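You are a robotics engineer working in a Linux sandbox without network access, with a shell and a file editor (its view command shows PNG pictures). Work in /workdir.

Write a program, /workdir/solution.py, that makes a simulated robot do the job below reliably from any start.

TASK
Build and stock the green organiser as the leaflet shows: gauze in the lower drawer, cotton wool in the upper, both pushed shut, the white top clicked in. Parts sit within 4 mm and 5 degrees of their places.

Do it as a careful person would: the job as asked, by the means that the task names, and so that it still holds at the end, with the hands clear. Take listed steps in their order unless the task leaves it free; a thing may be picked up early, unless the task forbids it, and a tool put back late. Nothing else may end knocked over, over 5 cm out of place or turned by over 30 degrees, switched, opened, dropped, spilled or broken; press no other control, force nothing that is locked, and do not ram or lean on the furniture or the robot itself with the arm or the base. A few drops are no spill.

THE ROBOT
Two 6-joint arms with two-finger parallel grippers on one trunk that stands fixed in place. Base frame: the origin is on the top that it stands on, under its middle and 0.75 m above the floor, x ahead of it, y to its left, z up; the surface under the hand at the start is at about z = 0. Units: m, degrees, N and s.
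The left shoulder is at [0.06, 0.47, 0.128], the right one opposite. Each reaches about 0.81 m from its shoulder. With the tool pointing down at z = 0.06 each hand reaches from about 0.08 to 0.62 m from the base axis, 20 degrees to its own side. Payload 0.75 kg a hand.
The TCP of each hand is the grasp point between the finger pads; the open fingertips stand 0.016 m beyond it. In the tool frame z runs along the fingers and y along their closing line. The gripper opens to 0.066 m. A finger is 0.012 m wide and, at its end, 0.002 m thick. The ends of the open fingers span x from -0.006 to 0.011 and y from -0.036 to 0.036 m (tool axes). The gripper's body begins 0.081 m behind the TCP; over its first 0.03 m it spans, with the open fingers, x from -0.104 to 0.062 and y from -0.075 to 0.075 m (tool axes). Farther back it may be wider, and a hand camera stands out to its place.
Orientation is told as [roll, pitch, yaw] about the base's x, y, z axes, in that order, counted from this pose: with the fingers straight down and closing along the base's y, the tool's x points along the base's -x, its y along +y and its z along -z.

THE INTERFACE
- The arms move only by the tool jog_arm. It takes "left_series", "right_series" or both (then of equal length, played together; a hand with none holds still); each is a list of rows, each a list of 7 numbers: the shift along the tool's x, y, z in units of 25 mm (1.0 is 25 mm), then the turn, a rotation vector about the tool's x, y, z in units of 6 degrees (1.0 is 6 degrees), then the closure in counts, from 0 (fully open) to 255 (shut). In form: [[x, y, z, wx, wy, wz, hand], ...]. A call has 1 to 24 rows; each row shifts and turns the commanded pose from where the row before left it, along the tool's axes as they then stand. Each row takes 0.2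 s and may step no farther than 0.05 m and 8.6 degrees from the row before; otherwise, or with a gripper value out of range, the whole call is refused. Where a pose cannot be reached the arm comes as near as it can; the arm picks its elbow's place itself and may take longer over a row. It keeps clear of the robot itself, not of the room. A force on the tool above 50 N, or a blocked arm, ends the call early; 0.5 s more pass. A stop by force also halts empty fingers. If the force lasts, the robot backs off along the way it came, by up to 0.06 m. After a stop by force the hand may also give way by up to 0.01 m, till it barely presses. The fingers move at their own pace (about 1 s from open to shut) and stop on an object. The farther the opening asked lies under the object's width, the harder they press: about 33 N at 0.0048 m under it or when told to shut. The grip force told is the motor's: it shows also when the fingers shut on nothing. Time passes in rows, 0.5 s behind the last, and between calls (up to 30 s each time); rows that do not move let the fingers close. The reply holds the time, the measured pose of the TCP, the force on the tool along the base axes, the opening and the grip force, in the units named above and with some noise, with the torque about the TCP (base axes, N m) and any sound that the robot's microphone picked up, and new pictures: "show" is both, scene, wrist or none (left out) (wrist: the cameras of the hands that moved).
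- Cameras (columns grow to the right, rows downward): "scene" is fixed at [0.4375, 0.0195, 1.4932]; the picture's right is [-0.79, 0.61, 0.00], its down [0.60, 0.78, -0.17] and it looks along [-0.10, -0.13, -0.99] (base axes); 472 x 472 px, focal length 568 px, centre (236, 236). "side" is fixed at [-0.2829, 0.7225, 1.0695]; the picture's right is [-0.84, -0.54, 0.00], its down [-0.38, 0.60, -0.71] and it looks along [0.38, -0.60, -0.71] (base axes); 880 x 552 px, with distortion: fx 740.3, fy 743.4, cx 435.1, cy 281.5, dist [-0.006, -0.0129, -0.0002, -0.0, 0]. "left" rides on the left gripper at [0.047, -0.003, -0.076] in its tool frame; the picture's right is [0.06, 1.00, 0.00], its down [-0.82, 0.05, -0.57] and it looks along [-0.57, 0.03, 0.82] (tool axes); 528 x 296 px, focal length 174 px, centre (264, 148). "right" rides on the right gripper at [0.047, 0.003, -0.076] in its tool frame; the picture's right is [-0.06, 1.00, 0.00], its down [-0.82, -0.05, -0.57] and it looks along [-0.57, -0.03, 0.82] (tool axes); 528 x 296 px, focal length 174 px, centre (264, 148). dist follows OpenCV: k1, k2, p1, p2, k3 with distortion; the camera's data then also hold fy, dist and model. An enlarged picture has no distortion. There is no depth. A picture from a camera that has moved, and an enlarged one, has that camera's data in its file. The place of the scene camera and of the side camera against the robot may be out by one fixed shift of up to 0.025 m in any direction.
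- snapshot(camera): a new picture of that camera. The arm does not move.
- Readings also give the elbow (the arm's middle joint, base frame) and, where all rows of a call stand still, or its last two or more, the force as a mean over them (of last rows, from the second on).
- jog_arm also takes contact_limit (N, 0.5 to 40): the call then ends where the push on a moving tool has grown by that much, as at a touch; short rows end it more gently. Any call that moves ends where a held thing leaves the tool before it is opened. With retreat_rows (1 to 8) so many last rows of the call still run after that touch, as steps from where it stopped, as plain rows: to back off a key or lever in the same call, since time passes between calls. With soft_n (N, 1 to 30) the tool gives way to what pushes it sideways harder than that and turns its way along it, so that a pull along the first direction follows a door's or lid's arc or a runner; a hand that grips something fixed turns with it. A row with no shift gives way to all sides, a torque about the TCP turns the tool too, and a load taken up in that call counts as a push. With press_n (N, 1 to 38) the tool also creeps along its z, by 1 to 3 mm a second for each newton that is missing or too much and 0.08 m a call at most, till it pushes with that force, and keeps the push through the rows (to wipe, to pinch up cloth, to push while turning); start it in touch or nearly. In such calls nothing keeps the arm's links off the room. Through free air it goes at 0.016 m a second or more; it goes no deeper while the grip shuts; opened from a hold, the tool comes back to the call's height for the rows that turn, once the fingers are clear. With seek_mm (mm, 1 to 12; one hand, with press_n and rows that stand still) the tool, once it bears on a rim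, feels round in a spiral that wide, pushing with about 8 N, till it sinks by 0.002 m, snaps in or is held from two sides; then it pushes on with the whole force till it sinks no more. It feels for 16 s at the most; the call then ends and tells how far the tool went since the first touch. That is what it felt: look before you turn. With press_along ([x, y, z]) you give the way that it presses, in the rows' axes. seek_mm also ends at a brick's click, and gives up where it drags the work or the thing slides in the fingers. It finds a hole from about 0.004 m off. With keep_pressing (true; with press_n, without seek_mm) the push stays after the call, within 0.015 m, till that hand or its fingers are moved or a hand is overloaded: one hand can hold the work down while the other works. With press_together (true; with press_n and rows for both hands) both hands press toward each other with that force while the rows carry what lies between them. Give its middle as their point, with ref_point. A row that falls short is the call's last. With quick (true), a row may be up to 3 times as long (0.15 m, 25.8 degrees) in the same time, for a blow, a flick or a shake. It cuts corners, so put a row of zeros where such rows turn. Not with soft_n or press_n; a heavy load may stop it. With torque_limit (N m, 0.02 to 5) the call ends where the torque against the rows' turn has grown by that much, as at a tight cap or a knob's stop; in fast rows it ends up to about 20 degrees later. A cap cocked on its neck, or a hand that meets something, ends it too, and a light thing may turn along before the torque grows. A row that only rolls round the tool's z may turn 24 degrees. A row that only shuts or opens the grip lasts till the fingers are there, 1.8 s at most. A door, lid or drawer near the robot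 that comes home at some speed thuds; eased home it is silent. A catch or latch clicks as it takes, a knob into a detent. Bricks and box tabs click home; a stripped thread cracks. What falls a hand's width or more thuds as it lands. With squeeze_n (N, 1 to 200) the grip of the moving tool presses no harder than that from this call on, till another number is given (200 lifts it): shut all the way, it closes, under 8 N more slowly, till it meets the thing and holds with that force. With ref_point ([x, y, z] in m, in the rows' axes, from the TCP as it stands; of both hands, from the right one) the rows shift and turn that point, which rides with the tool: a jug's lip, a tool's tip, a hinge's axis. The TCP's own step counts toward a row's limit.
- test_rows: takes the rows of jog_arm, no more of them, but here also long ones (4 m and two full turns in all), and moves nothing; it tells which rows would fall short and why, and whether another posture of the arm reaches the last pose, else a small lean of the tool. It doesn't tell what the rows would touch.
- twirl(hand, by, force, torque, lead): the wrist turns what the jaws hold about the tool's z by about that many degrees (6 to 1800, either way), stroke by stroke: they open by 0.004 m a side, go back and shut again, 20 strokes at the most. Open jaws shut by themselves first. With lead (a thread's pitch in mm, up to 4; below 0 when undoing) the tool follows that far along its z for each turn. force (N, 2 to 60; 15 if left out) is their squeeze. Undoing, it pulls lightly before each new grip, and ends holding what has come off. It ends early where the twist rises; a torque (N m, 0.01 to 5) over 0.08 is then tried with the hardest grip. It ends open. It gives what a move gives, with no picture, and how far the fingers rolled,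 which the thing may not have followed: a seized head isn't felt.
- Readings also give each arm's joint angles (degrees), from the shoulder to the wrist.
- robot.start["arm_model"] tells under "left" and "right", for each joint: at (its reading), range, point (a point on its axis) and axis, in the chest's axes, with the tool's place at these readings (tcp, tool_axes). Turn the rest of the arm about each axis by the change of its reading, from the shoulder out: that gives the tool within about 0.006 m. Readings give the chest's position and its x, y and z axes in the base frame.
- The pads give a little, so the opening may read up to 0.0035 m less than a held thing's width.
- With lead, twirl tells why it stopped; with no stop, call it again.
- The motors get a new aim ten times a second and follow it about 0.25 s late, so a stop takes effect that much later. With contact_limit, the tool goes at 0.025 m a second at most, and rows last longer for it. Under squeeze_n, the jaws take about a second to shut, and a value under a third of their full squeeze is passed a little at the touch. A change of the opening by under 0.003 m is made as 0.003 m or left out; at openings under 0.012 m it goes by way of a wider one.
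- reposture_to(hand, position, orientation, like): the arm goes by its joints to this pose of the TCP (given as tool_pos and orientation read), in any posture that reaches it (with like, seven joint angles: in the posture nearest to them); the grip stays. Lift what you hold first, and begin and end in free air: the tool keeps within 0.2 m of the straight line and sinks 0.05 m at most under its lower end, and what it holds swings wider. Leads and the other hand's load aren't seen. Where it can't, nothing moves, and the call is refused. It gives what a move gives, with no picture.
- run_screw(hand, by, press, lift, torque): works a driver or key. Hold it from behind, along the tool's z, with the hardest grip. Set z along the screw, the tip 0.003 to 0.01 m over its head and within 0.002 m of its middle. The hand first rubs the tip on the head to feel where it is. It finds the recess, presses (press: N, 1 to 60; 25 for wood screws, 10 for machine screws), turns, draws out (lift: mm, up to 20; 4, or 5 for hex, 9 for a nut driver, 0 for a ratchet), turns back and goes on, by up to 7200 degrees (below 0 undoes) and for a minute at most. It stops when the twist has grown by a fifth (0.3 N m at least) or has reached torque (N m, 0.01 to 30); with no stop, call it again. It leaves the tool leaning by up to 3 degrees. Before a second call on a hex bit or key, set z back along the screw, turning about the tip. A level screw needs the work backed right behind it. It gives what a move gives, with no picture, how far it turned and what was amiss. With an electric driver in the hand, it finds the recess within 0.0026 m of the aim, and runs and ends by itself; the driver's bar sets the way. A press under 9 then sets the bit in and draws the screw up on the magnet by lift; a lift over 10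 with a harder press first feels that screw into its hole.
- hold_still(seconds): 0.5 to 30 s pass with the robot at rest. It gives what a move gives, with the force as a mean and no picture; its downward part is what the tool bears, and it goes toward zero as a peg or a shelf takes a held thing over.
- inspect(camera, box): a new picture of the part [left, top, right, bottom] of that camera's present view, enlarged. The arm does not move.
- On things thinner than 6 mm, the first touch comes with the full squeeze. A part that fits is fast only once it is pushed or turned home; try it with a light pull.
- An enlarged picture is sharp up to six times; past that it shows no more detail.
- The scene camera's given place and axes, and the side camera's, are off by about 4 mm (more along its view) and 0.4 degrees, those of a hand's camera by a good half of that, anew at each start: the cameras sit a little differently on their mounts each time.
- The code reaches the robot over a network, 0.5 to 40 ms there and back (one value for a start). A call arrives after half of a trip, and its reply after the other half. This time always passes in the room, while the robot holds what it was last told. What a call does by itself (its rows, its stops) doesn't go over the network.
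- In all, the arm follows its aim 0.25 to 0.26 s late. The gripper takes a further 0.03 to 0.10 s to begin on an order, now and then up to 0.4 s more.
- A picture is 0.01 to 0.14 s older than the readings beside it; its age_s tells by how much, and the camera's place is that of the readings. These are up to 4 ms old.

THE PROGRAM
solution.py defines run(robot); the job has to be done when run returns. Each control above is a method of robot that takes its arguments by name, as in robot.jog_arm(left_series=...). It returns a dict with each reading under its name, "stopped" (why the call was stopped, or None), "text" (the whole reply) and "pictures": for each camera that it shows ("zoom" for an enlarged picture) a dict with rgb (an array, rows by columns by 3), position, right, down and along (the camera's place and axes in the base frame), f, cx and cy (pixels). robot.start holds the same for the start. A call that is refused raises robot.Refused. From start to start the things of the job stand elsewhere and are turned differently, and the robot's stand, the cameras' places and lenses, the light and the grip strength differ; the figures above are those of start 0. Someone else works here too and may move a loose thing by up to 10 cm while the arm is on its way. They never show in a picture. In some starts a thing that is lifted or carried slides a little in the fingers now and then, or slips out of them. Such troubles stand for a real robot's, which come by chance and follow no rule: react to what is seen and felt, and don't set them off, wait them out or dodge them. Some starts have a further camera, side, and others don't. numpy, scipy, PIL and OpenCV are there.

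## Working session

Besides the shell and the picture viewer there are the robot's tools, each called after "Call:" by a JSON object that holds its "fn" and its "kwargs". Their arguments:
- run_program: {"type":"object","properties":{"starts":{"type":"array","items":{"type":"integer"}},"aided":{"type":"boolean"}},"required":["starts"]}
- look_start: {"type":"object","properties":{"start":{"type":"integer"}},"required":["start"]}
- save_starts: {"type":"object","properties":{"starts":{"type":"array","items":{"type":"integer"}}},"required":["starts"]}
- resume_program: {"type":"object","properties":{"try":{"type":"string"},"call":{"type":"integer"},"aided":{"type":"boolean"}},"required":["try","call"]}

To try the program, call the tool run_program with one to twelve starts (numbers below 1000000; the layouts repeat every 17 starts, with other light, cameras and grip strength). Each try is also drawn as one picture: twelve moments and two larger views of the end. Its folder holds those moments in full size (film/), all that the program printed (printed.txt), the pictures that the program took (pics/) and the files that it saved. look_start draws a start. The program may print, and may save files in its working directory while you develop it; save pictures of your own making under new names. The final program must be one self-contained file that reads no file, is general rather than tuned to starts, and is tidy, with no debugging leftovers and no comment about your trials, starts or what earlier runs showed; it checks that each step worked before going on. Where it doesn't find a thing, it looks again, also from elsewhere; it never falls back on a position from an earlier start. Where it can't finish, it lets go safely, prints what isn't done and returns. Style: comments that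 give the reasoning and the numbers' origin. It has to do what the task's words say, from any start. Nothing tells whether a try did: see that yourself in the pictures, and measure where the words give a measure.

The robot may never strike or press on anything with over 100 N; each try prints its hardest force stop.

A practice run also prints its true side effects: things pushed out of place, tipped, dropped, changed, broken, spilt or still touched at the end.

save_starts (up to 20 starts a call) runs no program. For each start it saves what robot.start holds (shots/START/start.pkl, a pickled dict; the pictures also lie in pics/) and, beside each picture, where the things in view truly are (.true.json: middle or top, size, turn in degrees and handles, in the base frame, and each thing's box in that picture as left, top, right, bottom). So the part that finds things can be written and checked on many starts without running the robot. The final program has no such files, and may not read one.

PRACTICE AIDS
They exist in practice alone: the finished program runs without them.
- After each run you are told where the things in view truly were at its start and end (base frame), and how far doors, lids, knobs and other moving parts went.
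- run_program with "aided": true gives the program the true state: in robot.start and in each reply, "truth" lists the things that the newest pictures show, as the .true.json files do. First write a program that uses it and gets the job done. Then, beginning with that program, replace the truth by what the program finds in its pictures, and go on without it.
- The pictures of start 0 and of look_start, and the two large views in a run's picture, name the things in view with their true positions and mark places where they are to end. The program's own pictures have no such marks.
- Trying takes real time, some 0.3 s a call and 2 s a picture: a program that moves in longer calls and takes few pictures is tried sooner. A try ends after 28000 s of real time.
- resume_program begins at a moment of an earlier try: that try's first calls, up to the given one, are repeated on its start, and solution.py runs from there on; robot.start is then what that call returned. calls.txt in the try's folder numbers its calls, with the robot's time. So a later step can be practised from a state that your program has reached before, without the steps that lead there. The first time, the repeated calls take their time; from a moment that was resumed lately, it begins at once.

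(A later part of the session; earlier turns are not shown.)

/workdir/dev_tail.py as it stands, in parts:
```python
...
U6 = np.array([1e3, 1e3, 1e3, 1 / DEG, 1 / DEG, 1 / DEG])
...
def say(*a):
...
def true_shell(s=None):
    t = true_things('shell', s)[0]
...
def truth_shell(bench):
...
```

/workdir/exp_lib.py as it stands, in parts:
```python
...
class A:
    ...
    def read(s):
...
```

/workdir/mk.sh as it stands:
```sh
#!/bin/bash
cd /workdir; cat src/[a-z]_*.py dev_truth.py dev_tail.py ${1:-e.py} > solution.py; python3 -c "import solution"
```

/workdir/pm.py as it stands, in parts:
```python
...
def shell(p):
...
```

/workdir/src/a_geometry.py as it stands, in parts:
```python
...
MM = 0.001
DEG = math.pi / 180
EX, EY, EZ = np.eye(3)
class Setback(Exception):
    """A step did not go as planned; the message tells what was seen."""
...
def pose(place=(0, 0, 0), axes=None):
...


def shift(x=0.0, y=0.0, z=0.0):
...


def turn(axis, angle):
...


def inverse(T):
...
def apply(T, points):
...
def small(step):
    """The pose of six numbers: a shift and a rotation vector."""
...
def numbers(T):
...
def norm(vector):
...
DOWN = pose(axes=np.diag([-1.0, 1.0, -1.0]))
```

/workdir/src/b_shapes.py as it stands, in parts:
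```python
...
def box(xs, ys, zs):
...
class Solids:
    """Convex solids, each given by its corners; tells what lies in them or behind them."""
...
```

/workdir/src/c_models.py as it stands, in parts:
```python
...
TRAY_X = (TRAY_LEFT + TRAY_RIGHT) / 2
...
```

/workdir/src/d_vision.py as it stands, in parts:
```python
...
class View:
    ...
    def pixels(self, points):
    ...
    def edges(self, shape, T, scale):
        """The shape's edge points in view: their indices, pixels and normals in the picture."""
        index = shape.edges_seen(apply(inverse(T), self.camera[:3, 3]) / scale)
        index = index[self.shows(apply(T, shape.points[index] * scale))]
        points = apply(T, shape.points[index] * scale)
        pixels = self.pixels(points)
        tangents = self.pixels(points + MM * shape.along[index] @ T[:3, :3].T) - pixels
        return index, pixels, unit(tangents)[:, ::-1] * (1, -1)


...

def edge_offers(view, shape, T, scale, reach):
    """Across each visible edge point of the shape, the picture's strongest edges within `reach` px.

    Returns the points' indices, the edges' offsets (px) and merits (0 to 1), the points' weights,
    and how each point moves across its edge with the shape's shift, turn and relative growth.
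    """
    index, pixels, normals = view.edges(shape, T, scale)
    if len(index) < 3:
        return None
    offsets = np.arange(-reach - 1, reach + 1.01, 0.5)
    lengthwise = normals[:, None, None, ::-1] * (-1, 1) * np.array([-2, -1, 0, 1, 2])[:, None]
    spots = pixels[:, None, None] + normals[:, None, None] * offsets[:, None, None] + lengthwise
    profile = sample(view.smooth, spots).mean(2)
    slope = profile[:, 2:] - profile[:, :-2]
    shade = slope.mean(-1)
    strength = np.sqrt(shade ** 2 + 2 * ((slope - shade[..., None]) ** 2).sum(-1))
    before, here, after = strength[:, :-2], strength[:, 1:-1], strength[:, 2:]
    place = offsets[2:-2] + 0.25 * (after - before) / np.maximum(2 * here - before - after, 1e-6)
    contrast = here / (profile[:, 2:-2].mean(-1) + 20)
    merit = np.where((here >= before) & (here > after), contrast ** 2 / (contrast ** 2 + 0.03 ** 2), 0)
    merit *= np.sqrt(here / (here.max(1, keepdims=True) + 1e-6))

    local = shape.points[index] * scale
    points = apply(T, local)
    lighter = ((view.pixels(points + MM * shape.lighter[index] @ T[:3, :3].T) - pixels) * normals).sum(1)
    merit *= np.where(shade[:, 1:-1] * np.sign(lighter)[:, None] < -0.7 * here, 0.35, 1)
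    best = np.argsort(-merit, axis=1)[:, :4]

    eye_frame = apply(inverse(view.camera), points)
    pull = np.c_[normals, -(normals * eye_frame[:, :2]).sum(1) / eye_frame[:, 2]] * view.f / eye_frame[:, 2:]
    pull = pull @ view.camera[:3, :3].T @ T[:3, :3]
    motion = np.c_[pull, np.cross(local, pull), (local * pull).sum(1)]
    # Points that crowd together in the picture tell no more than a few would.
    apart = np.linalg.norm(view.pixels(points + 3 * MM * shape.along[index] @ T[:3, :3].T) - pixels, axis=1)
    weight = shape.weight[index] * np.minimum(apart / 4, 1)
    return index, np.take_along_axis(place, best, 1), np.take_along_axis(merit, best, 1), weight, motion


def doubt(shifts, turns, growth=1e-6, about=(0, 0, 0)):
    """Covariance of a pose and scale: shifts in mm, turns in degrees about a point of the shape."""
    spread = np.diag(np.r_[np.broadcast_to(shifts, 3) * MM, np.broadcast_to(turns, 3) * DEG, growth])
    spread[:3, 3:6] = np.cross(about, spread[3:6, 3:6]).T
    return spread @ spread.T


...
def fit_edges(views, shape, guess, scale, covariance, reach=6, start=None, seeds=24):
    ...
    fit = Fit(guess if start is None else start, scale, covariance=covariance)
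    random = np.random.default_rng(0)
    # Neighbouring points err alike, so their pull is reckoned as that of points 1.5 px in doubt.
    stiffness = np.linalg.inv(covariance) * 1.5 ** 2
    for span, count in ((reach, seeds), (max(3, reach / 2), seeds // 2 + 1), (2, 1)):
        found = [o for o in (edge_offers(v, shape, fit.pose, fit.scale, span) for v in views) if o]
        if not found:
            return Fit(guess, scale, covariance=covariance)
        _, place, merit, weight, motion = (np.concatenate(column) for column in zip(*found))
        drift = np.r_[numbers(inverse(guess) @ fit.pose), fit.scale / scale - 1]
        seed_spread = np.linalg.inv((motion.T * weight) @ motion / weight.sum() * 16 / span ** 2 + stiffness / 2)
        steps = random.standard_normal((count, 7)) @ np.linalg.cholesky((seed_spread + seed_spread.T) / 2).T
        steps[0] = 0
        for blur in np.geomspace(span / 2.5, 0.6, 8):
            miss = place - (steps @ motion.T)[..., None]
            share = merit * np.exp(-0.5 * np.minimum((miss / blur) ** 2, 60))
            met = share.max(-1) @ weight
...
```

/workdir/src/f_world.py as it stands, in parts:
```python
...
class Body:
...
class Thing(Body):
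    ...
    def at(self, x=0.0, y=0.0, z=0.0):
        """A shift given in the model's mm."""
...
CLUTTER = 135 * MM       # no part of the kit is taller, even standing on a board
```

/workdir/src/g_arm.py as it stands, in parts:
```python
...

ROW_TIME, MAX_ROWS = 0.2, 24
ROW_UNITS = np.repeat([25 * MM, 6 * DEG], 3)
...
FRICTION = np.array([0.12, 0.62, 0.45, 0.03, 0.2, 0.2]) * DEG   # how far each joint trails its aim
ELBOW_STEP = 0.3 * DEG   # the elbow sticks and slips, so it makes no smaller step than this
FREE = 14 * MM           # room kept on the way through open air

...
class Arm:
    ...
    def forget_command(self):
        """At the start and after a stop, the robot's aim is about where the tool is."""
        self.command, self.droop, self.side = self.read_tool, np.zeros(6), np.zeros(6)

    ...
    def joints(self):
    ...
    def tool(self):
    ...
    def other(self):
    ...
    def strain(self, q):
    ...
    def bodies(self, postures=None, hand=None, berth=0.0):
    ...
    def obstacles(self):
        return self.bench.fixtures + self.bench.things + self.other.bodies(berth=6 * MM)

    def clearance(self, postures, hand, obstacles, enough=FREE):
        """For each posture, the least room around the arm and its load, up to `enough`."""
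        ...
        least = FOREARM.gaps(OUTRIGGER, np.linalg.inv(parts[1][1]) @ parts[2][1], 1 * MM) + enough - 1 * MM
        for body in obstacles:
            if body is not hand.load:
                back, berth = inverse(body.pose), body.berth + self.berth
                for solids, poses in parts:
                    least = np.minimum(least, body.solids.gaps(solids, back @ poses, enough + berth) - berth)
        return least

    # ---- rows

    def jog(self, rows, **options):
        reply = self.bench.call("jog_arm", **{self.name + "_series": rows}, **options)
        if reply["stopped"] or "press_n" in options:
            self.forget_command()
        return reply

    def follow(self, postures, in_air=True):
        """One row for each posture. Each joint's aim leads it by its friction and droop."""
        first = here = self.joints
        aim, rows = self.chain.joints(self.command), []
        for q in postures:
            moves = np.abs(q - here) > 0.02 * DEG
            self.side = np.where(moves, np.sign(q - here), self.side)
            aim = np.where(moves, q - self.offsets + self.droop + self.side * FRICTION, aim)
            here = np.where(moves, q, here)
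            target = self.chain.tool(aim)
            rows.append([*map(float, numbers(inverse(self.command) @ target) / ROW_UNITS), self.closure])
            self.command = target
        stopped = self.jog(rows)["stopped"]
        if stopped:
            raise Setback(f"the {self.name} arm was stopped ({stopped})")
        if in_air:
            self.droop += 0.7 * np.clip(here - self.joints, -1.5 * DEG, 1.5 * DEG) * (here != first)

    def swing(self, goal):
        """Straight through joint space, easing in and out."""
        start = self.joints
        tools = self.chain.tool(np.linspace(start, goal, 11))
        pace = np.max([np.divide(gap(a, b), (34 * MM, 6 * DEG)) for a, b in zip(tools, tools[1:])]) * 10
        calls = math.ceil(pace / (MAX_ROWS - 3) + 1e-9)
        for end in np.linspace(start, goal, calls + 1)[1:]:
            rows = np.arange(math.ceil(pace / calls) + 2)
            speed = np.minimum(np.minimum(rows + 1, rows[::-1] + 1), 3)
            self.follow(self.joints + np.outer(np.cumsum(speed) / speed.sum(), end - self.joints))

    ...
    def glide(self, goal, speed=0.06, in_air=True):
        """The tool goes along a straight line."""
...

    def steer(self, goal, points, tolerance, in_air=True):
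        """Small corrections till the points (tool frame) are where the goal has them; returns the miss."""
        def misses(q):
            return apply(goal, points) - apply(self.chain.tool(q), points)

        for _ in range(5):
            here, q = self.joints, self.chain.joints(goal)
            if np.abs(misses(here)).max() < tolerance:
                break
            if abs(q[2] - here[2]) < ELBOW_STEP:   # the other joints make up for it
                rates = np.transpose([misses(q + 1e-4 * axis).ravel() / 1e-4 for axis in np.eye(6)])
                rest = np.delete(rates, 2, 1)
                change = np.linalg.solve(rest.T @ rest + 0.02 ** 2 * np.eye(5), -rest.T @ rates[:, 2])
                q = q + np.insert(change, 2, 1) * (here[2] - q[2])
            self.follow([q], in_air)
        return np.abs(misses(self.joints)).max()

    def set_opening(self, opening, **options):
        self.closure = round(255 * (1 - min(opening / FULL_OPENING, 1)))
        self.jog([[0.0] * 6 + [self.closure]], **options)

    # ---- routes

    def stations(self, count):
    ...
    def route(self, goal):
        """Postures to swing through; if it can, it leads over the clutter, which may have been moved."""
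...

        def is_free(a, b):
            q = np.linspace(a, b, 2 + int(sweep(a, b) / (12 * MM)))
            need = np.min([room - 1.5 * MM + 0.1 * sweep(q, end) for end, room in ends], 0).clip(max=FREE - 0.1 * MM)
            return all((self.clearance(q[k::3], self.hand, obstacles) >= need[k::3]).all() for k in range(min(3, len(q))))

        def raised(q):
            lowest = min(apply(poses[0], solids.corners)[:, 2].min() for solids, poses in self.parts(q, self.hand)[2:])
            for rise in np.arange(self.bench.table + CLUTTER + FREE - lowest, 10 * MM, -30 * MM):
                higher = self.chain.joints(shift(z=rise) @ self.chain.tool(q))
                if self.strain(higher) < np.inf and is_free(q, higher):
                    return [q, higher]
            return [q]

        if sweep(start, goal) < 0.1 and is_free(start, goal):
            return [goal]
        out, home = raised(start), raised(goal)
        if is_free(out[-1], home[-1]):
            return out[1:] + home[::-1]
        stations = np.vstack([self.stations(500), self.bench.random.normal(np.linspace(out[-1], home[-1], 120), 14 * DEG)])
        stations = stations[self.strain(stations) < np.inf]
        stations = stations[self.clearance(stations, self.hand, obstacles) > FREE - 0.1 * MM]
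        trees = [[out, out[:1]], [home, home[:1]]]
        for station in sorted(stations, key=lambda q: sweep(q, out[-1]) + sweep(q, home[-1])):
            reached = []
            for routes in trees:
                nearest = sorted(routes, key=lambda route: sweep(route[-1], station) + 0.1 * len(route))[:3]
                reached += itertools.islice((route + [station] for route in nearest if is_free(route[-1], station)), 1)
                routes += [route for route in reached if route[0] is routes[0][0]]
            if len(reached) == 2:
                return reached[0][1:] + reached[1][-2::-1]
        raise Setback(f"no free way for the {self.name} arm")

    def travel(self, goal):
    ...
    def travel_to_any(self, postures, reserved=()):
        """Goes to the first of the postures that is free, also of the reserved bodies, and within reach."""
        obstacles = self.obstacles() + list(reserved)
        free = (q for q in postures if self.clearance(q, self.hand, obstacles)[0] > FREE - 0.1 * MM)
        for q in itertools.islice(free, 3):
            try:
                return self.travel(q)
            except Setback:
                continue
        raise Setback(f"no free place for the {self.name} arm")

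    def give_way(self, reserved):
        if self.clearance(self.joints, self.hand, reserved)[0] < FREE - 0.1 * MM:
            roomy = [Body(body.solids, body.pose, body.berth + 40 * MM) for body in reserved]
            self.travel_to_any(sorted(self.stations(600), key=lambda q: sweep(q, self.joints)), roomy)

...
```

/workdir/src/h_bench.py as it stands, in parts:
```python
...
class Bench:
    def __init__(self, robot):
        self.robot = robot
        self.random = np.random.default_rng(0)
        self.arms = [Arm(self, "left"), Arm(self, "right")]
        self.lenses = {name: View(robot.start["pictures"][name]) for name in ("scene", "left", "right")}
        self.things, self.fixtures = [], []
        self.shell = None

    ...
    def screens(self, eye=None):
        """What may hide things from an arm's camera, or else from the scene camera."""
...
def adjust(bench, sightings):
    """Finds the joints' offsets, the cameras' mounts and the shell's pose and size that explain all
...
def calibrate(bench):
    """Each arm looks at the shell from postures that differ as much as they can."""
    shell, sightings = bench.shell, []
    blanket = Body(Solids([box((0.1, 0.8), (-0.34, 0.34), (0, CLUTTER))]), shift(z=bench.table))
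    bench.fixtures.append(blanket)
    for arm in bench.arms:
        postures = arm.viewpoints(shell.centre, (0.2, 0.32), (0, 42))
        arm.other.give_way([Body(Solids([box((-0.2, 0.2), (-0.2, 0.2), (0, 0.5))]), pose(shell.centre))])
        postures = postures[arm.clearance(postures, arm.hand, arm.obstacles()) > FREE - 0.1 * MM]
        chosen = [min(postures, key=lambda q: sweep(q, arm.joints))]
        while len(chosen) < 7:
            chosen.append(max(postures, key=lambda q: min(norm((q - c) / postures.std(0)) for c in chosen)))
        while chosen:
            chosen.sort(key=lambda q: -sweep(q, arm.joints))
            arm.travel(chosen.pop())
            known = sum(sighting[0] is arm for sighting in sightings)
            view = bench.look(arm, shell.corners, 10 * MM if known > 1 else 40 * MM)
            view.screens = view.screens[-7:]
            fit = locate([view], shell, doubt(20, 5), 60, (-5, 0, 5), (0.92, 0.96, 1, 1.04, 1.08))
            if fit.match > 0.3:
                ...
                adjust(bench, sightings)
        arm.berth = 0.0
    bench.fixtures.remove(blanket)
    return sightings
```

```bash
cd /workdir && grep . runs/011_start4/printed.txt | cut -c8-120; grep . runs/011_start1/printed.txt | cut -c8-60 | tail -92 | paste - -
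```

```text
c5] hold [-0.1   0.1   0.02  0.08 -0.06 -0.2 ] [ 0.04 -0.5   0.8  -0.1   0.   -0.1 ] 13.1 [58.5, 8.7, 0.0, 82.7, 
c6] hold [-0.1   0.1   0.02  0.08 -0.06 -0.2 ] [ 0.04 -0.5   0.8  -0.1   0.   -0.1 ] 14.2 [58.5, 8.7, 0.0, 82.7, 
c7] hold [-0.1   0.1   0.02  0.08 -0.06 -0.2 ] [ 0.04 -0.5   0.8  -0.1   0.   -0.1 ] 15.2 [58.5, 8.7, 0.0, 82.7, 
c8] hold [-0.1   0.1   0.02  0.08 -0.06 -0.2 ] [ 0.04 -0.5   0.8  -0.1   0.   -0.1 ] 16.2 [58.5, 8.7, 0.0, 82.7, 
c9] hold [-0.1   0.1   0.02  0.08 -0.06 -0.2 ] [ 0.04 -0.5   0.8  -0.1   0.   -0.1 ] 17.2 [58.5, 8.7, 0.0, 82.7, 
c10] zero [-0.11  0.08  0.05  0.08 -0.07 -0.21] [ 0.14 -0.49  0.8  -0.1   0.   -0.1 ] 17.9 [58.5, 8.7, 0.0, 82.7,
c11] zero [-0.11  0.08  0.05  0.08 -0.07 -0.21] [ 0.14 -0.49  0.8  -0.1   0.   -0.1 ] 18.7 [58.5, 8.7, 0.0, 82.7,
c12] zero [-0.11  0.08  0.05  0.08 -0.07 -0.21] [ 0.14 -0.49  0.8  -0.1   0.   -0.1 ] 19.4 [58.5, 8.7, 0.0, 82.7,
c13] zero [-0.11  0.08  0.05  0.08 -0.07 -0.21] [ 0.14 -0.49  0.8  -0.1   0.   -0.1 ] 20.1 [58.5, 8.7, 0.0, 82.7,
c14] zero [-0.11  0.08  0.05  0.08 -0.07 -0.21] [ 0.14 -0.49  0.8  -0.1   0.   -0.1 ] 20.9 [58.5, 8.7, 0.0, 82.7,
c15] zero [-0.11  0.08  0.05  0.08 -0.07 -0.21] [ 0.14 -0.49  0.8  -0.1   0.   -0.1 ] 21.6 [58.5, 8.7, 0.0, 82.7,
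c16] tiny [-0.11  0.08  0.05  0.08 -0.07 -0.21] [ 0.14 -0.49  0.8  -0.1   0.   -0.1 ] 22.3 [58.5, 8.7, 0.0, 82.7,
c17] tiny [-0.11  0.08  0.05  0.08 -0.07 -0.21] [ 0.14 -0.49  0.8  -0.1   0.   -0.1 ] 23.1 [58.5, 8.7, 0.0, 82.7,
c18] tiny [-0.11  0.08  0.05  0.08 -0.07 -0.21] [ 0.14 -0.49  0.8  -0.1   0.   -0.1 ] 23.8 [58.5, 8.7, 0.0, 82.7,
c19] tiny [-0.11  0.08  0.05  0.08 -0.07 -0.21] [ 0.14 -0.49  0.8  -0.1   0.   -0.1 ] 24.5 [58.5, 8.7, 0.0, 82.7,
c20] tiny [-0.11  0.08  0.05  0.08 -0.07 -0.21] [ 0.14 -0.49  0.8  -0.1   0.   -0.1 ] 25.3 [58.5, 8.7, 0.0, 82.7,
c21] tiny [-0.11  0.08  0.05  0.08 -0.07 -0.21] [ 0.14 -0.49  0.8  -0.1   0.   -0.1 ] 26.0 [58.5, 8.7, 0.0, 82.7,
c22] tiny [-0.11  0.08  0.05  0.08 -0.07 -0.21] [ 0.14 -0.49  0.8  -0.1   0.   -0.1 ] 26.7 [58.5, 8.7, 0.0, 82.7,
c23] tiny [-0.11  0.08  0.05  0.08 -0.07 -0.21] [ 0.14 -0.49  0.8  -0.1   0.   -0.1 ] 27.5 [58.5, 8.7, 0.0, 82.7,
c24] big0 [ 1.81  0.1   0.33 -0.15 -0.04 -0.09] [-6.11 10.61  2.44 -0.1   0.4  -1.9 ] 28.2 [60.4, 8.7, 0.0, 83.0,
c25] hold [ 1.81  0.1   0.35 -0.15 -0.06 -0.09] [-6.11 10.61  2.54 -0.1   0.4  -1.9 ] 29.2 [60.4, 8.7, 0.0, 83.0,
c26] hold [ 1.81  0.1   0.35 -0.15 -0.06 -0.09] [-6.11 10.61  2.54 -0.1   0.4  -1.9 ] 30.2 [60.4, 8.7, 0.0, 83.0,
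c27] j0 [ 1.81  0.1   0.35 -0.15 -0.06 -0.09] [-6.11 10.61  2.54 -0.1   0.4  -1.9 ] 31.0 [60.4, 8.7, 0.0, 83.0, 0
c28] j0 [ 2.    0.13  0.31 -0.15 -0.05 -0.1 ] [-6.98 11.66  2.54 -0.1   0.41 -2.1 ] 31.7 [60.6, 8.7, 0.0, 83.0, 0
c29] j0 [ 2.08  0.06  0.4  -0.09 -0.16 -0.02] [-7.33 12.34  2.55 -0.1   0.31 -2.1 ] 32.4 [60.7, 8.7, 0.0, 83.0, 0
c30] j0 [ 2.12  0.07  0.38 -0.09 -0.15  0.02] [-7.54 12.52  2.55 -0.1   0.31 -2.1 ] 33.2 [60.7, 8.7, 0.0, 83.0, 0
c31] j0 [ 2.12  0.07  0.38 -0.09 -0.15  0.02] [-7.54 12.52  2.55 -0.1   0.31 -2.1 ] 33.9 [60.7, 8.7, 0.0, 83.0, 0
c32] j0 [ 2.12  0.07  0.38 -0.09 -0.15  0.02] [-7.54 12.52  2.55 -0.1   0.31 -2.1 ] 34.6 [60.7, 8.7, 0.0, 83.0, 0
c33] j0 [ 2.12  0.07  0.38 -0.09 -0.15  0.02] [-7.54 12.52  2.55 -0.1   0.31 -2.1 ] 35.4 [60.7, 8.7, 0.0, 83.0, 0
c34] j0 [ 2.25  0.08  0.41 -0.09 -0.19  0.15] [-8.09 13.29  2.75 -0.1   0.31 -2.1 ] 36.1 [60.9, 8.7, 0.0, 83.0, 0
c35] j0 [ 2.42  0.16  0.26 -0.15 -0.04  0.32] [-8.74 14.05  2.56 -0.1   0.41 -2.1 ] 37.0 [61.0, 8.7, 0.0, 83.0, 0
c36] j0 [ 2.47  0.1   0.35 -0.23 -0.12  0.27] [-8.65 14.15  2.55 -0.    0.4  -2.2 ] 37.7 [61.0, 8.7, 0.0, 83.0, 0
c37] hold [ 2.47  0.1   0.35 -0.23 -0.12  0.27] [-8.65 14.15  2.55 -0.    0.4  -2.2 ] 38.7 [61.0, 8.7, 0.0, 83.0,
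c38] hold [ 2.47  0.1   0.35 -0.23 -0.12  0.27] [-8.65 14.15  2.55 -0.    0.4  -2.2 ] 39.7 [61.0, 8.7, 0.0, 83.0,
c39] big1 [ 2.43  1.85  0.51 -0.08 -0.33  0.05] [-10.74  13.09  15.76  -1.07   1.73  -2.38] 40.5 [61.1, 10.5, 0.0
c40] hold [ 2.41  1.96  0.44 -0.06 -0.23  0.02] [-10.73  12.99  16.16  -1.17   1.83  -2.38] 41.5 [61.1, 10.5, 0.0
c41] hold [ 2.41  1.96  0.44 -0.06 -0.23  0.02] [-10.73  12.99  16.16  -1.17   1.83  -2.38] 42.5 [61.1, 10.5, 0.0
c42] j1 [ 2.46  2.19  0.41 -0.09 -0.21  0.08] [-11.13  13.06  17.66  -1.27   2.03  -2.37] 43.2 [61.1, 10.8, 0.0, 
c43] j1 [ 2.46  2.19  0.41 -0.09 -0.21  0.08] [-11.13  13.06  17.66  -1.27   2.03  -2.37] 44.0 [61.1, 10.8, 0.0, 
c44] j1 [ 2.46  2.19  0.43 -0.09 -0.23  0.08] [-11.13  13.06  17.76  -1.27   2.03  -2.37] 44.7 [61.1, 10.8, 0.0, 
c45] j1 [ 2.46  2.19  0.43 -0.09 -0.23  0.08] [-11.13  13.06  17.76  -1.27   2.03  -2.37] 45.4 [61.1, 10.8, 0.0, 
c46] j1 [ 2.46  2.19  0.43 -0.09 -0.23  0.08] [-11.13  13.06  17.76  -1.27   2.03  -2.37] 46.1 [61.1, 10.8, 0.0, 
c47] j1 [ 2.46  2.18  0.5  -0.09 -0.3   0.08] [-11.03  13.06  18.06  -1.27   2.03  -2.37] 46.9 [61.1, 10.8, 0.0, 
c48] j1 [ 2.46  2.18  0.5  -0.09 -0.3   0.08] [-11.03  13.06  18.06  -1.27   2.03  -2.37] 47.6 [61.1, 10.8, 0.0, 
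c49] j1 [ 2.46  2.6   0.76 -0.11 -0.26  0.1 ] [-10.44  13.39  22.36  -1.65   2.64  -2.36] 48.3 [61.0, 11.2, 0.0, 
c50] j1 [ 2.46  2.73  0.72 -0.08 -0.21  0.1 ] [-10.53  13.39  23.06  -1.75   2.74  -2.35] 49.1 [61.0, 11.3, 0.0, 
c51] j1 [ 2.46  2.73  0.76 -0.08 -0.24  0.1 ] [-10.53  13.39  23.26  -1.75   2.74  -2.35] 49.8 [61.0, 11.4, 0.0, 
c52] hold [ 2.46  2.73  0.76 -0.08 -0.24  0.1 ] [-10.53  13.39  23.26  -1.75   2.74  -2.35] 50.8 [61.0, 11.4, 0.0
c53] hold [ 2.46  2.73  0.76 -0.08 -0.24  0.1 ] [-10.53  13.39  23.26  -1.75   2.74  -2.35] 51.9 [61.0, 11.4, 0.0
c54] big2 [ 2.44  2.8   2.51  0.07 -0.37  0.12] [-5.24 17.23 32.45 -2.82  4.06 -2.29] 52.6 [61.0, 11.3, 0.0, 85.2
c55] hold [ 2.43  2.81  2.62  0.1  -0.35  0.12] [-4.86 17.55 33.05 -2.92  4.17 -2.28] 53.6 [61.0, 11.3, 0.0, 85.4
c56] hold [ 2.43  2.81  2.62  0.1  -0.35  0.12] [-4.86 17.55 33.05 -2.92  4.17 -2.28] 54.6 [61.0, 11.3, 0.0, 85.4
c57] j2 [ 2.43  2.81  2.62  0.1  -0.35  0.12] [-4.86 17.55 33.05 -2.92  4.17 -2.28] 55.4 [61.0, 11.3, 0.0, 85.4, 
c58] j2 [ 2.43  2.81  2.62  0.1  -0.35  0.12] [-4.86 17.55 33.05 -2.92  4.17 -2.28] 56.1 [61.0, 11.3, 0.0, 85.4, 
c59] j2 [ 2.43  2.81  2.62  0.1  -0.35  0.12] [-4.86 17.55 33.05 -2.92  4.17 -2.28] 56.8 [61.0, 11.3, 0.0, 85.4, 
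c60] j2 [ 2.5   2.81  2.65 -0.04 -0.36  0.19] [-4.76 17.56 33.25 -2.82  4.26 -2.28] 57.5 [61.1, 11.4, 0.0, 85.4, 
c61] j2 [ 2.5   2.81  2.65 -0.04 -0.36  0.19] [-4.76 17.56 33.25 -2.82  4.26 -2.28] 58.3 [61.1, 11.4, 0.0, 85.4, 
c62] j2 [ 2.5   2.81  2.65 -0.04 -0.36  0.19] [-4.76 17.56 33.25 -2.82  4.26 -2.28] 59.0 [61.1, 11.4, 0.0, 85.4, 
c63] j2 [ 2.5   2.81  2.65 -0.04 -0.36  0.19] [-4.76 17.56 33.25 -2.82  4.26 -2.28] 59.7 [61.1, 11.4, 0.0, 85.4, 
c64] j2 [ 2.51  2.81  2.71 -0.09 -0.34  0.22] [-4.47 17.68 33.55 -2.82  4.36 -2.28] 60.5 [61.1, 11.4, 0.0, 85.4, 
c65] j2 [ 2.51  2.81  2.71 -0.09 -0.34  0.22] [-4.47 17.68 33.55 -2.82  4.36 -2.28] 61.2 [61.1, 11.4, 0.0, 85.4, 
c66] j2 [ 2.61  2.76  2.76 -0.09 -0.34  0.31] [-4.62 18.37 33.45 -2.82  4.36 -2.28] 61.9 [61.2, 11.4, 0.0, 85.4, 
c67] hold [ 2.57  2.78  2.8  -0.01 -0.34  0.27] [-4.52 18.47 33.75 -2.92  4.37 -2.28] 63.0 [61.2, 11.4, 0.0, 85.5
c68] hold [ 2.57  2.78  2.8  -0.01 -0.34  0.27] [-4.52 18.47 33.75 -2.92  4.37 -2.28] 64.0 [61.2, 11.4, 0.0, 85.5
c69] big3 [ 2.61  2.78  2.77  1.73 -0.32  0.3 ] [-7.98 23.76 33.47 -4.34  3.39 -2.17] 64.7 [61.2, 11.4, 0.0, 85.5
c70] hold [ 2.6   2.81  2.72  1.81 -0.26  0.29] [-8.09 23.95 33.47 -4.44  3.39 -2.16] 65.7 [61.2, 11.4, 0.0, 85.5
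c71] hold [ 2.6   2.81  2.72  1.81 -0.26  0.29] [-8.09 23.95 33.47 -4.44  3.39 -2.16] 66.8 [61.2, 11.4, 0.0, 85.5
c72] j3 [ 2.6   2.81  2.72  1.81 -0.26  0.29] [-8.09 23.95 33.47 -4.44  3.39 -2.16] 67.5 [61.2, 11.4, 0.0, 85.5, 
c73] j3 [ 2.6   2.82  2.75  1.81 -0.29  0.28] [-8.09 23.95 33.67 -4.44  3.39 -2.16] 68.2 [61.2, 11.4, 0.0, 85.5, 
c74] j3 [ 2.6   2.82  2.75  1.81 -0.29  0.28] [-8.09 23.95 33.67 -4.44  3.39 -2.16] 68.9 [61.2, 11.4, 0.0, 85.5, 
c75] j3 [ 2.6   2.82  2.75  1.81 -0.29  0.28] [-8.09 23.95 33.67 -4.44  3.39 -2.16] 69.7 [61.2, 11.4, 0.0, 85.5, 
c76] j3 [ 2.65  2.82  2.83  1.8  -0.37  0.23] [-8.21 24.24 34.07 -4.44  3.4  -2.26] 70.4 [61.3, 11.4, 0.0, 85.5, 
c77] j3 [ 2.69  2.84  2.8   1.89 -0.31  0.26] [-8.44 24.73 34.07 -4.54  3.4  -2.26] 71.1 [61.3, 11.4, 0.0, 85.5, 
c78] j3 [ 2.67  2.83  2.82  2.02 -0.34  0.23] [-8.66 25.01 34.07 -4.64  3.3  -2.26] 71.9 [61.3, 11.4, 0.0, 85.5, 
c79] j3 [ 2.69  2.84  2.8   2.03 -0.33  0.25] [-8.77 25.11 34.07 -4.64  3.3  -2.26] 72.6 [61.3, 11.4, 0.0, 85.5, 
c80] j3 [ 2.69  2.84  2.8   2.03 -0.33  0.25] [-8.77 25.11 34.07 -4.64  3.3  -2.26] 73.3 [61.3, 11.4, 0.0, 85.5, 
c81] j3 [ 2.69  2.84  2.8   2.03 -0.33  0.25] [-8.77 25.11 34.07 -4.64  3.3  -2.26] 74.1 [61.3, 11.4, 0.0, 85.5, 
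c82] hold [ 2.69  2.84  2.8   2.03 -0.33  0.25] [-8.77 25.11 34.07 -4.64  3.3  -2.26] 75.1 [61.3, 11.4, 0.0, 85.5
c83] hold [ 2.69  2.84  2.8   2.03 -0.33  0.25] [-8.77 25.11 34.07 -4.64  3.3  -2.26] 76.1 [61.3, 11.4, 0.0, 85.5
c84] big4 [2.68 2.82 2.79 2.4  1.43 0.25] [-4.35 29.41 33.17 -5.91  4.53 -2.26] 76.8 [61.3, 11.4, 0.0, 85.5, 2.6,
c85] hold [2.67 2.85 2.76 2.42 1.57 0.26] [-4.06 29.63 33.17 -6.01  4.63 -2.25] 77.8 [61.3, 11.4, 0.0, 85.5, 2.6,
c86] hold [2.67 2.85 2.76 2.42 1.57 0.26] [-4.06 29.63 33.17 -6.01  4.63 -2.25] 78.9 [61.3, 11.4, 0.0, 85.5, 2.6,
c87] j4 [2.67 2.85 2.76 2.42 1.57 0.26] [-4.06 29.63 33.17 -6.01  4.63 -2.25] 79.6 [61.3, 11.4, 0.0, 85.5, 2.6, 9
c88] j4 [2.59 2.86 2.75 2.42 1.57 0.28] [-3.83 29.14 33.16 -6.01  4.63 -2.15] 80.3 [61.2, 11.4, 0.0, 85.5, 2.6, 9
c89] j4 [2.59 2.86 2.75 2.42 1.57 0.28] [-3.83 29.14 33.16 -6.01  4.63 -2.15] 81.1 [61.2, 11.4, 0.0, 85.5, 2.6, 9
c90] j4 [2.53 2.83 2.87 2.42 1.48 0.21] [-3.41 28.87 33.56 -6.01  4.63 -2.15] 81.8 [61.1, 11.4, 0.0, 85.6, 2.6, 9
c91] j4 [2.56 2.85 2.91 2.36 1.51 0.25] [-3.21 28.98 33.86 -6.01  4.73 -2.14] 82.5 [61.1, 11.4, 0.0, 85.6, 2.6, 9
c92] j4 [2.56 2.85 2.91 2.36 1.51 0.25] [-3.21 28.98 33.86 -6.01  4.73 -2.14] 83.3 [61.1, 11.4, 0.0, 85.6, 2.6, 9
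c93] j4 [2.56 2.85 2.91 2.36 1.51 0.25] [-3.21 28.98 33.86 -6.01  4.73 -2.14] 84.0 [61.1, 11.4, 0.0, 85.6, 2.6, 9
c94] j4 [2.57 2.86 2.92 2.39 2.12 0.21] [-1.5  30.3  33.76 -6.39  5.24 -2.2 ] 84.7 [61.1, 11.4, 0.0, 85.6, 2.6, 9
c95] j4 [2.57 2.86 2.92 2.39 2.12 0.21] [-1.5  30.3  33.76 -6.39  5.24 -2.2 ] 85.5 [61.1, 11.4, 0.0, 85.6, 2.6, 9
c96] j4 [2.57 2.87 2.94 2.39 2.1  0.21] [-1.5  30.3  33.86 -6.39  5.24 -2.2 ] 86.2 [61.1, 11.4, 0.0, 85.6, 2.6, 9
c97] hold [2.57 2.87 2.94 2.39 2.1  0.21] [-1.5  30.3  33.86 -6.39  5.24 -2.2 ] 87.2 [61.1, 11.4, 0.0, 85.6, 2.6,
c98] hold [2.57 2.87 2.94 2.39 2.1  0.21] [-1.5  30.3  33.86 -6.39  5.24 -2.2 ] 88.2 [61.1, 11.4, 0.0, 85.6, 2.6,
c99] big5 [2.52 2.83 2.98 2.48 2.04 1.86] [-1.5  30.3  33.86 -6.36  5.24 -0.5 ] 89.0 [61.1, 11.4, 0.0, 85.6, 2.6,
c100] hold [2.55 2.89 2.91 2.43 2.13 1.9 ] [-1.5  30.3  33.86 -6.36  5.34 -0.49] 90.0 [61.1, 11.4, 0.0, 85.6, 2.6
c101] hold [2.55 2.89 2.91 2.43 2.13 1.9 ] [-1.5  30.3  33.86 -6.36  5.34 -0.49] 91.0 [61.1, 11.4, 0.0, 85.6, 2.6
c102] j5 [2.57 2.86 2.94 2.38 2.22 1.93] [-1.11 30.53 33.76 -6.36  5.44 -0.49] 91.7 [61.1, 11.4, 0.0, 85.6, 2.6, 
c103] j5 [2.57 2.86 2.94 2.38 2.22 1.93] [-1.11 30.53 33.76 -6.36  5.44 -0.49] 92.5 [61.1, 11.4, 0.0, 85.6, 2.6, 
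c104] j5 [2.57 2.86 2.94 2.38 2.22 1.93] [-1.11 30.53 33.76 -6.36  5.44 -0.49] 93.2 [61.1, 11.4, 0.0, 85.6, 2.6, 
c105] j5 [2.54 2.87 2.98 2.46 2.22 1.9 ] [-1.02 30.63 34.06 -6.46  5.44 -0.48] 93.9 [61.1, 11.5, 0.0, 85.6, 2.6, 
c106] j5 [2.54 2.87 2.98 2.46 2.22 1.9 ] [-1.02 30.63 34.06 -6.46  5.44 -0.48] 94.7 [61.1, 11.5, 0.0, 85.6, 2.6, 
c107] j5 [2.55 2.89 2.96 2.47 2.07 2.19] [-1.6  30.39 34.16 -6.37  5.32 -0.19] 95.4 [61.1, 11.5, 0.0, 85.6, 2.6, 
c108] j5 [2.56 2.88 2.98 2.47 2.06 2.21] [-1.61 30.49 34.16 -6.37  5.32 -0.19] 96.1 [61.1, 11.5, 0.0, 85.6, 2.6, 
c109] j5 [2.56 2.88 2.98 2.47 2.06 2.21] [-1.61 30.49 34.16 -6.37  5.32 -0.19] 96.8 [61.1, 11.5, 0.0, 85.6, 2.6, 
c110] j5 [2.56 2.88 2.98 2.47 2.06 2.21] [-1.61 30.49 34.16 -6.37  5.32 -0.19] 97.6 [61.1, 11.5, 0.0, 85.6, 2.6, 
c111] j5 [2.52 2.85 2.98 2.45 1.96 2.25] [-1.68 29.99 33.96 -6.28  5.22 -0.1 ] 98.3 [61.1, 11.5, 0.0, 85.6, 2.6, 
c112] hold [2.54 2.91 2.94 2.41 2.23 2.6 ] [-1.1  30.43 34.06 -6.39  5.5   0.22] 99.3 [61.1, 11.5, 0.0, 85.6, 2.6
c113] hold [2.54 2.91 2.94 2.41 2.23 2.6 ] [-1.1  30.43 34.06 -6.39  5.5   0.22] 100.4 [61.1, 11.5, 0.0, 85.6, 2.
c113] end
c23] tiny [0. 0. 0. 0. 0. 0.] [0. 0. 0. 0. 0. 0.] 25.	c24] big0 [ 2.    0.14 -0.03 -0.34  0.01 -0.09] [-7.7
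c25] hold [ 1.98  0.14 -0.02 -0.34  0.01 -0.11] [-7.6	c26] hold [ 1.98  0.14 -0.02 -0.34  0.01 -0.11] [-7.6
c27] j0 [ 1.98  0.14 -0.02 -0.34  0.01 -0.11] [-7.6  	c28] j0 [ 1.98  0.14 -0.02 -0.34  0.01 -0.11] [-7.6  
c29] j0 [ 2.19  0.15  0.09 -0.42 -0.18  0.  ] [-8.51 	c30] j0 [ 2.19  0.15  0.09 -0.42 -0.18  0.  ] [-8.51 
c31] j0 [ 2.19  0.15  0.09 -0.42 -0.18  0.  ] [-8.51 	c32] j0 [ 2.26  0.16  0.06 -0.42 -0.15 -0.03] [-8.81 
c33] j0 [ 2.37  0.14  0.06 -0.42 -0.13 -0.02] [-9.12 	c34] j0 [ 2.37  0.14  0.06 -0.42 -0.13 -0.02] [-9.12 
c35] j0 [ 2.44  0.16  0.18 -0.4  -0.13 -0.05] [-9.12 	c36] j0 [ 2.44  0.16  0.18 -0.4  -0.13 -0.05] [-9.12 
c37] hold [ 2.44  0.16  0.18 -0.4  -0.13 -0.05] [-9.1	c38] hold [ 2.44  0.16  0.18 -0.4  -0.13 -0.05] [-9.1
c39] big1 [ 2.52  1.85  0.19 -0.48 -0.17 -0.06] [-11.	c40] hold [ 2.51  2.03  0.17 -0.44 -0.05 -0.07] [-10.
c41] hold [ 2.51  2.03  0.17 -0.44 -0.05 -0.07] [-10.	c42] j1 [ 2.49  2.07  0.22 -0.44 -0.15 -0.09] [-10.99
c43] j1 [ 2.49  2.08  0.26 -0.44 -0.18 -0.09] [-10.99	c44] j1 [ 2.49  2.08  0.26 -0.44 -0.18 -0.09] [-10.99
c45] j1 [ 2.49  2.08  0.26 -0.44 -0.18 -0.09] [-10.99	c46] j1 [ 2.5   2.09  0.25 -0.44 -0.2  -0.08] [-11.09
c47] j1 [ 2.6   2.11  0.33 -0.49 -0.21  0.03] [-11.19	c48] j1 [ 2.58  2.1   0.34 -0.44 -0.29 -0.  ] [-11.39
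c49] j1 [ 2.58  2.1   0.34 -0.44 -0.29 -0.  ] [-11.39	c50] j1 [ 2.58  2.55  0.36 -0.4  -0.11  0.01] [-11.26
c51] j1 [ 2.58  2.55  0.36 -0.4  -0.11  0.01] [-11.26	c52] hold [ 2.58  2.55  0.36 -0.4  -0.11  0.01] [-11.
c53] hold [ 2.58  2.55  0.36 -0.4  -0.11  0.01] [-11.	c54] big2 [ 2.64  2.58  1.96 -0.56 -0.15  0.12] [-6.0
c55] hold [ 2.61  2.6   2.01 -0.48 -0.16  0.09] [-5.9	c56] hold [ 2.61  2.6   2.01 -0.48 -0.16  0.09] [-5.9
c57] j2 [ 2.61  2.6   2.01 -0.48 -0.16  0.09] [-5.92 	c58] j2 [ 2.63  2.62  2.34 -0.52 -0.29  0.12] [-5.21 
c59] j2 [ 2.63  2.62  2.34 -0.52 -0.29  0.12] [-5.21 	c60] j2 [ 2.64  2.64  2.37 -0.43 -0.29  0.13] [-5.31 
c61] j2 [ 2.66  2.63  2.39 -0.43 -0.29  0.14] [-5.31 	c62] j2 [ 2.64  2.59  2.53 -0.35 -0.33  0.13] [-5.01 
c63] j2 [ 2.64  2.59  2.53 -0.35 -0.33  0.13] [-5.01 	c64] j2 [ 2.64  2.59  2.77 -0.39 -0.35  0.14] [-4.21 
c65] j2 [ 2.64  2.59  2.77 -0.39 -0.35  0.14] [-4.21 	c66] j2 [ 2.64  2.59  2.77 -0.39 -0.35  0.14] [-4.21 
c67] hold [ 2.64  2.59  2.77 -0.39 -0.35  0.14] [-4.2	c68] hold [ 2.64  2.59  2.77 -0.39 -0.35  0.14] [-4.2
c69] big3 [ 2.66  2.65  2.76  1.22 -0.23  0.07] [-7.0	c70] hold [ 2.71  2.66  2.73  1.45 -0.18  0.2 ] [-7.6
c71] hold [ 2.71  2.66  2.73  1.45 -0.18  0.2 ] [-7.6	c72] j3 [ 2.71  2.66  2.73  1.45 -0.18  0.2 ] [-7.67 
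c73] j3 [ 2.71  2.66  2.73  1.45 -0.18  0.2 ] [-7.67 	c74] j3 [ 2.71  2.66  2.73  1.45 -0.18  0.2 ] [-7.67 
c75] j3 [ 2.71  2.66  2.73  1.45 -0.18  0.2 ] [-7.67 	c76] j3 [ 2.75  2.66  2.73  1.45 -0.18  0.14] [-7.77 
c77] j3 [ 2.75  2.66  2.73  1.45 -0.18  0.14] [-7.77 	c78] j3 [ 2.75  2.66  2.73  1.45 -0.18  0.14] [-7.77 
c79] j3 [ 2.75  2.66  2.73  1.45 -0.18  0.14] [-7.77 	c80] j3 [ 2.75  2.66  2.73  1.45 -0.18  0.14] [-7.77 
c81] j3 [ 2.74  2.65  2.81  1.87 -0.32  0.19] [-8.68 	c82] hold [ 2.74  2.65  2.81  1.87 -0.32  0.19] [-8.6
c83] hold [ 2.74  2.65  2.81  1.87 -0.32  0.19] [-8.6	c84] big4 [ 2.7   2.8   2.66  2.01  1.66 -0.1 ] [-3.6
c85] hold [ 2.7   2.77  2.7   2.01  1.65 -0.1 ] [-3.5	c86] hold [ 2.71  2.77  2.7   2.    1.66 -0.19] [-3.5
c87] j4 [ 2.71  2.77  2.7   2.    1.66 -0.19] [-3.52 	c88] j4 [ 2.71  2.77  2.7   2.    1.66 -0.19] [-3.52 
c89] j4 [ 2.71  2.77  2.7   2.    1.66 -0.19] [-3.52 	c90] j4 [ 2.71  2.77  2.7   2.    1.66 -0.19] [-3.52 
c91] j4 [ 2.71  2.77  2.7   2.    1.66 -0.19] [-3.52 	c92] j4 [ 2.71  2.95  2.7   1.98  2.19 -0.12] [-2.02 
c93] j4 [ 2.71  2.95  2.7   1.98  2.19 -0.12] [-2.02 	c94] j4 [ 2.71  2.95  2.7   1.98  2.19 -0.12] [-2.02 
c95] j4 [ 2.71  2.95  2.7   1.98  2.19 -0.12] [-2.02 	c96] j4 [ 2.71  2.95  2.7   1.98  2.19 -0.12] [-2.02 
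c97] hold [ 2.71  2.95  2.7   1.98  2.19 -0.12] [-2.0	c98] hold [ 2.71  2.95  2.7   1.98  2.19 -0.12] [-2.0
c99] big5 [2.67 2.94 2.72 2.05 2.2  1.84] [-1.92 29.7	c100] hold [2.67 2.94 2.72 2.05 2.2  1.84] [-1.92 29.
c101] hold [2.67 2.94 2.72 2.05 2.2  1.84] [-1.92 29.	c102] j5 [2.67 2.94 2.72 2.05 2.2  1.84] [-1.92 29.78
c103] j5 [2.67 2.94 2.72 2.05 2.2  1.84] [-1.92 29.78	c104] j5 [2.67 2.94 2.72 2.05 2.2  1.84] [-1.92 29.78
c105] j5 [2.67 2.94 2.72 2.05 2.2  1.84] [-1.92 29.78	c106] j5 [2.67 2.94 2.72 2.05 2.2  1.84] [-1.92 29.78
c107] j5 [2.68 2.93 2.74 2.05 2.25 2.25] [-1.72 29.99	c108] j5 [2.68 2.93 2.74 2.05 2.25 2.25] [-1.72 29.99
c109] j5 [2.68 2.93 2.74 2.05 2.25 2.25] [-1.72 29.99	c110] j5 [2.68 2.93 2.74 2.05 2.25 2.25] [-1.72 29.99
c111] j5 [2.68 2.93 2.74 2.05 2.25 2.25] [-1.72 29.99	c112] hold [2.68 2.93 2.74 2.05 2.25 2.25] [-1.72 29.
c113] hold [2.68 2.93 2.74 2.05 2.25 2.25] [-1.72 29.	c113] end
```

```bash
cd /workdir && python3 - <<'E'
s=open('src/g_arm.py').read()
s=s.replace('''ELBOW_STEP = 0.3 * DEG   # the elbow sticks and slips, so it makes no smaller step than this
''','''SCATTER = 0.12 * DEG     # a joint sticks and slips, so each of its moves ends about this far off
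''')
s=s.replace("self.command, self.droop, self.side = self.read_tool, np.zeros(6), np.zeros(6)","self.command, self.droop = self.read_tool, np.zeros(6)")
old=s[s.index("    def follow("):s.index("    def swing(")]
s=s.replace(old,'''    def follow(self, postures, in_air=True):
        """One row for each posture and one to settle. Each joint's aim leads it by its friction and droop."""
        here, side, rows = self.joints, np.zeros(6), []
        trust = np.where(np.abs(postures[-1] - here) > 4 * DEG, 0.7, 0.3)
        for q in (*postures, postures[-1]):
            moves = np.abs(q - here) > 0.04 * DEG
            here, side = np.where(moves, q, here), np.where(moves, np.sign(q - here), side)
            aim = self.chain.tool(here - self.offsets + self.droop + side * FRICTION)
            rows.append([*map(float, numbers(inverse(self.command) @ aim) / ROW_UNITS), self.closure])
            self.command = aim
        stopped = self.jog(rows)["stopped"]
        if stopped:
            raise Setback(f"the {self.name} arm was stopped ({stopped})")
        if in_air:
            self.droop += trust * np.abs(side) * np.clip(here - self.joints, -1.5 * DEG, 1.5 * DEG)

''')
s=s.replace("ROW_TIME, MAX_ROWS = 0.2, 24","ROW_TIME, MAX_ROWS = 0.2, 23   # a call's 24th row is kept for settling")
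old=s[s.index("    def steer("):s.index("    def set_opening(")]
s=s.replace(old,'''    def steer(self, goal, points, tolerance, in_air=True):
        """Corrects till the points (tool frame) are where the goal has them, by as few joints as will do."""
        def misses(q):
            return (apply(goal, points) - apply(self.chain.tool(q), points)).ravel()

        for _ in range(5):
            here, miss = self.joints, misses(self.joints)
            if np.abs(miss).max() < tolerance:
                return
            if np.abs(miss).max() > 4 * MM:
                self.glide(goal, in_air=in_air)
                continue
            rates = np.transpose([(miss - misses(here + 1e-4 * axis)) / 1e-4 for axis in np.eye(6)])
            choices = []
            for used in itertools.product((1, 0), repeat=6):
                change = np.linalg.lstsq(rates * used, miss, rcond=1e-3)[0]
                choices.append((norm(miss - rates @ change) ** 2 + norm(rates * used * SCATTER) ** 2, change))
            change = min(choices, key=lambda choice: choice[0])[1]
            if not change.any():
                return
            self.follow([here + change], in_air)

''')
s=s.replace('''        return self.bench.fixtures + self.bench.things + self.other.bodies(berth=6 * MM)
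''','''        return self.bench.fixtures + self.bench.unseen + self.bench.things + self.other.bodies(berth=6 * MM)
''')
s=s.replace('''    # ---- rows
''','''    def is_free(self, postures, obstacles, hand=None):
        return self.clearance(postures, hand or self.hand, obstacles) > FREE - 0.1 * MM

    # ---- rows
''')
s=s.replace("stations[self.clearance(stations, self.hand, obstacles) > FREE - 0.1 * MM]","stations[self.is_free(stations, obstacles)]")
s=s.replace("if self.clearance(q, self.hand, obstacles)[0] > FREE - 0.1 * MM)","if self.is_free(q, obstacles)[0])")
s=s.replace("if self.clearance(self.joints, self.hand, reserved)[0] < FREE - 0.1 * MM:","if not self.is_free(self.joints, reserved)[0]:")
s=s.replace("def is_free(a, b):","def passes(a, b):").replace("and is_free(q, higher)","and passes(q, higher)").replace("and is_free(start, goal)","and passes(start, goal)").replace("if is_free(out[-1]","if passes(out[-1]").replace("if is_free(route[-1]","if passes(route[-1]")
open('src/g_arm.py','w').write(s)

s=open('src/h_bench.py').read()
s=s.replace("self.things, self.fixtures = [], []","self.things, self.fixtures = [], []\n        self.unseen = []          # space in which things may stand that are not yet found")
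s=s.replace('''    blanket = Body(Solids([box((0.1, 0.8), (-0.34, 0.34), (0, CLUTTER))]), shift(z=bench.table))
    bench.fixtures.append(blanket)
''','''    bench.unseen = [Body(Solids([box((0, 0.8), (-0.6, 0.6), (0, CLUTTER - FREE))]), shift(z=bench.table))]
''').replace("    bench.fixtures.remove(blanket)\n","").replace("            view.screens = view.screens[-7:]\n","")
s=s.replace("postures[arm.clearance(postures, arm.hand, arm.obstacles()) > FREE - 0.1 * MM]","postures[arm.is_free(postures, arm.obstacles())]")
open('src/h_bench.py','w').write(s)

s=open('src/d_vision.py').read()
old=s[s.index("    eye_frame = apply(inverse(view.camera), points)"):s.index("def doubt(")]
s=s.replace(old,'''    return (np.take_along_axis(place, best, 1), np.take_along_axis(merit, best, 1),
            *edge_motion(view, shape, T, scale, index, pixels, normals))


''')
s=s.replace('''    local = shape.points[index] * scale
    points = apply(T, local)
    lighter''','''    points = apply(T, shape.points[index] * scale)
    lighter''').replace("[:, :4]\n\n","[:, :4]\n")
s=s.replace('''def edge_offers(view, shape, T, scale, reach):
    """Across each visible edge point of the shape, the picture's strongest edges within `reach` px.

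    Returns the points' indices, the edges' offsets (px) and merits (0 to 1), the points' weights,
    and how each point moves across its edge with the shape's shift, turn and relative growth.
    """
''','''def edge_motion(view, shape, T, scale, index, pixels, normals):
    """The edge points' weights, and how each moves across its edge with the shape's shift, turn and growth."""
    local = shape.points[index] * scale
    points = apply(T, local)
    eye_frame = apply(inverse(view.camera), points)
    pull = np.c_[normals, -(normals * eye_frame[:, :2]).sum(1) / eye_frame[:, 2]] * view.f / eye_frame[:, 2:]
    pull = pull @ view.camera[:3, :3].T @ T[:3, :3]
    # Points that crowd together in the picture tell no more than a few would.
    apart = np.linalg.norm(view.pixels(points + 3 * MM * shape.along[index] @ T[:3, :3].T) - pixels, axis=1)
    return shape.weight[index] * np.minimum(apart / 4, 1), np.c_[pull, np.cross(local, pull), (local * pull).sum(1)]


def edge_offers(view, shape, T, scale, reach):
    """Across each visible edge point of the shape, the picture's strongest edges within `reach` px:
    their offsets (px) and merits (0 to 1), followed by what edge_motion gives."""
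''').replace("_, place, merit, weight, motion = (","place, merit, weight, motion = (")
open('src/d_vision.py','w').write(s)
E
cat > e.py <<'E'
def main(robot):
    bench=Bench(robot);truth_shell(bench)
    S=calibrate(bench);say('misfits',adjust(bench,S));bench.unseen=[]
    W,sc=true_shell();say('shell err',numbers(inverse(W)@bench.shell.pose)*U6,bench.shell.scale,sc)
    for a in bench.arms: say(a.name,a.offsets/DEG,numbers(inverse(a.given_mount)@a.mount)*U6)
    L,R=bench.arms;sh=bench.shell
    G=sh.pose@sh.at(TRAY_X,-100,170)@DOWN@turn(EZ,math.pi)
    if R.strain(R.chain.joints(G))>1: G=G@turn(EZ,math.pi)
    q=R.chain.joints(G);L.give_way(R.bodies(q));R.travel(q)
    pts=box((-.03,.03),(-.01,.01),(.02,.05,));rng=np.random.default_rng(0)
    def err(G): return numbers(inverse(G@shift(z=.05))@R.tool@shift(z=.05))*U6
    for i in range(8):
        H=G@small(rng.normal(0,1,6)*(2,2,2,.7,.7,.7)/U6*(1 if i%2 else .4));c=COUNT[0]
        R.steer(H,pts,.6*MM);e=err(H);n=COUNT[0]-c;G=H
        R.glide(shift(z=-.008)@G,.03);say('steer',e,n,'then',err(shift(z=-.008)@G));R.glide(G)
E
./mk.sh
```

```text
(no output)
```

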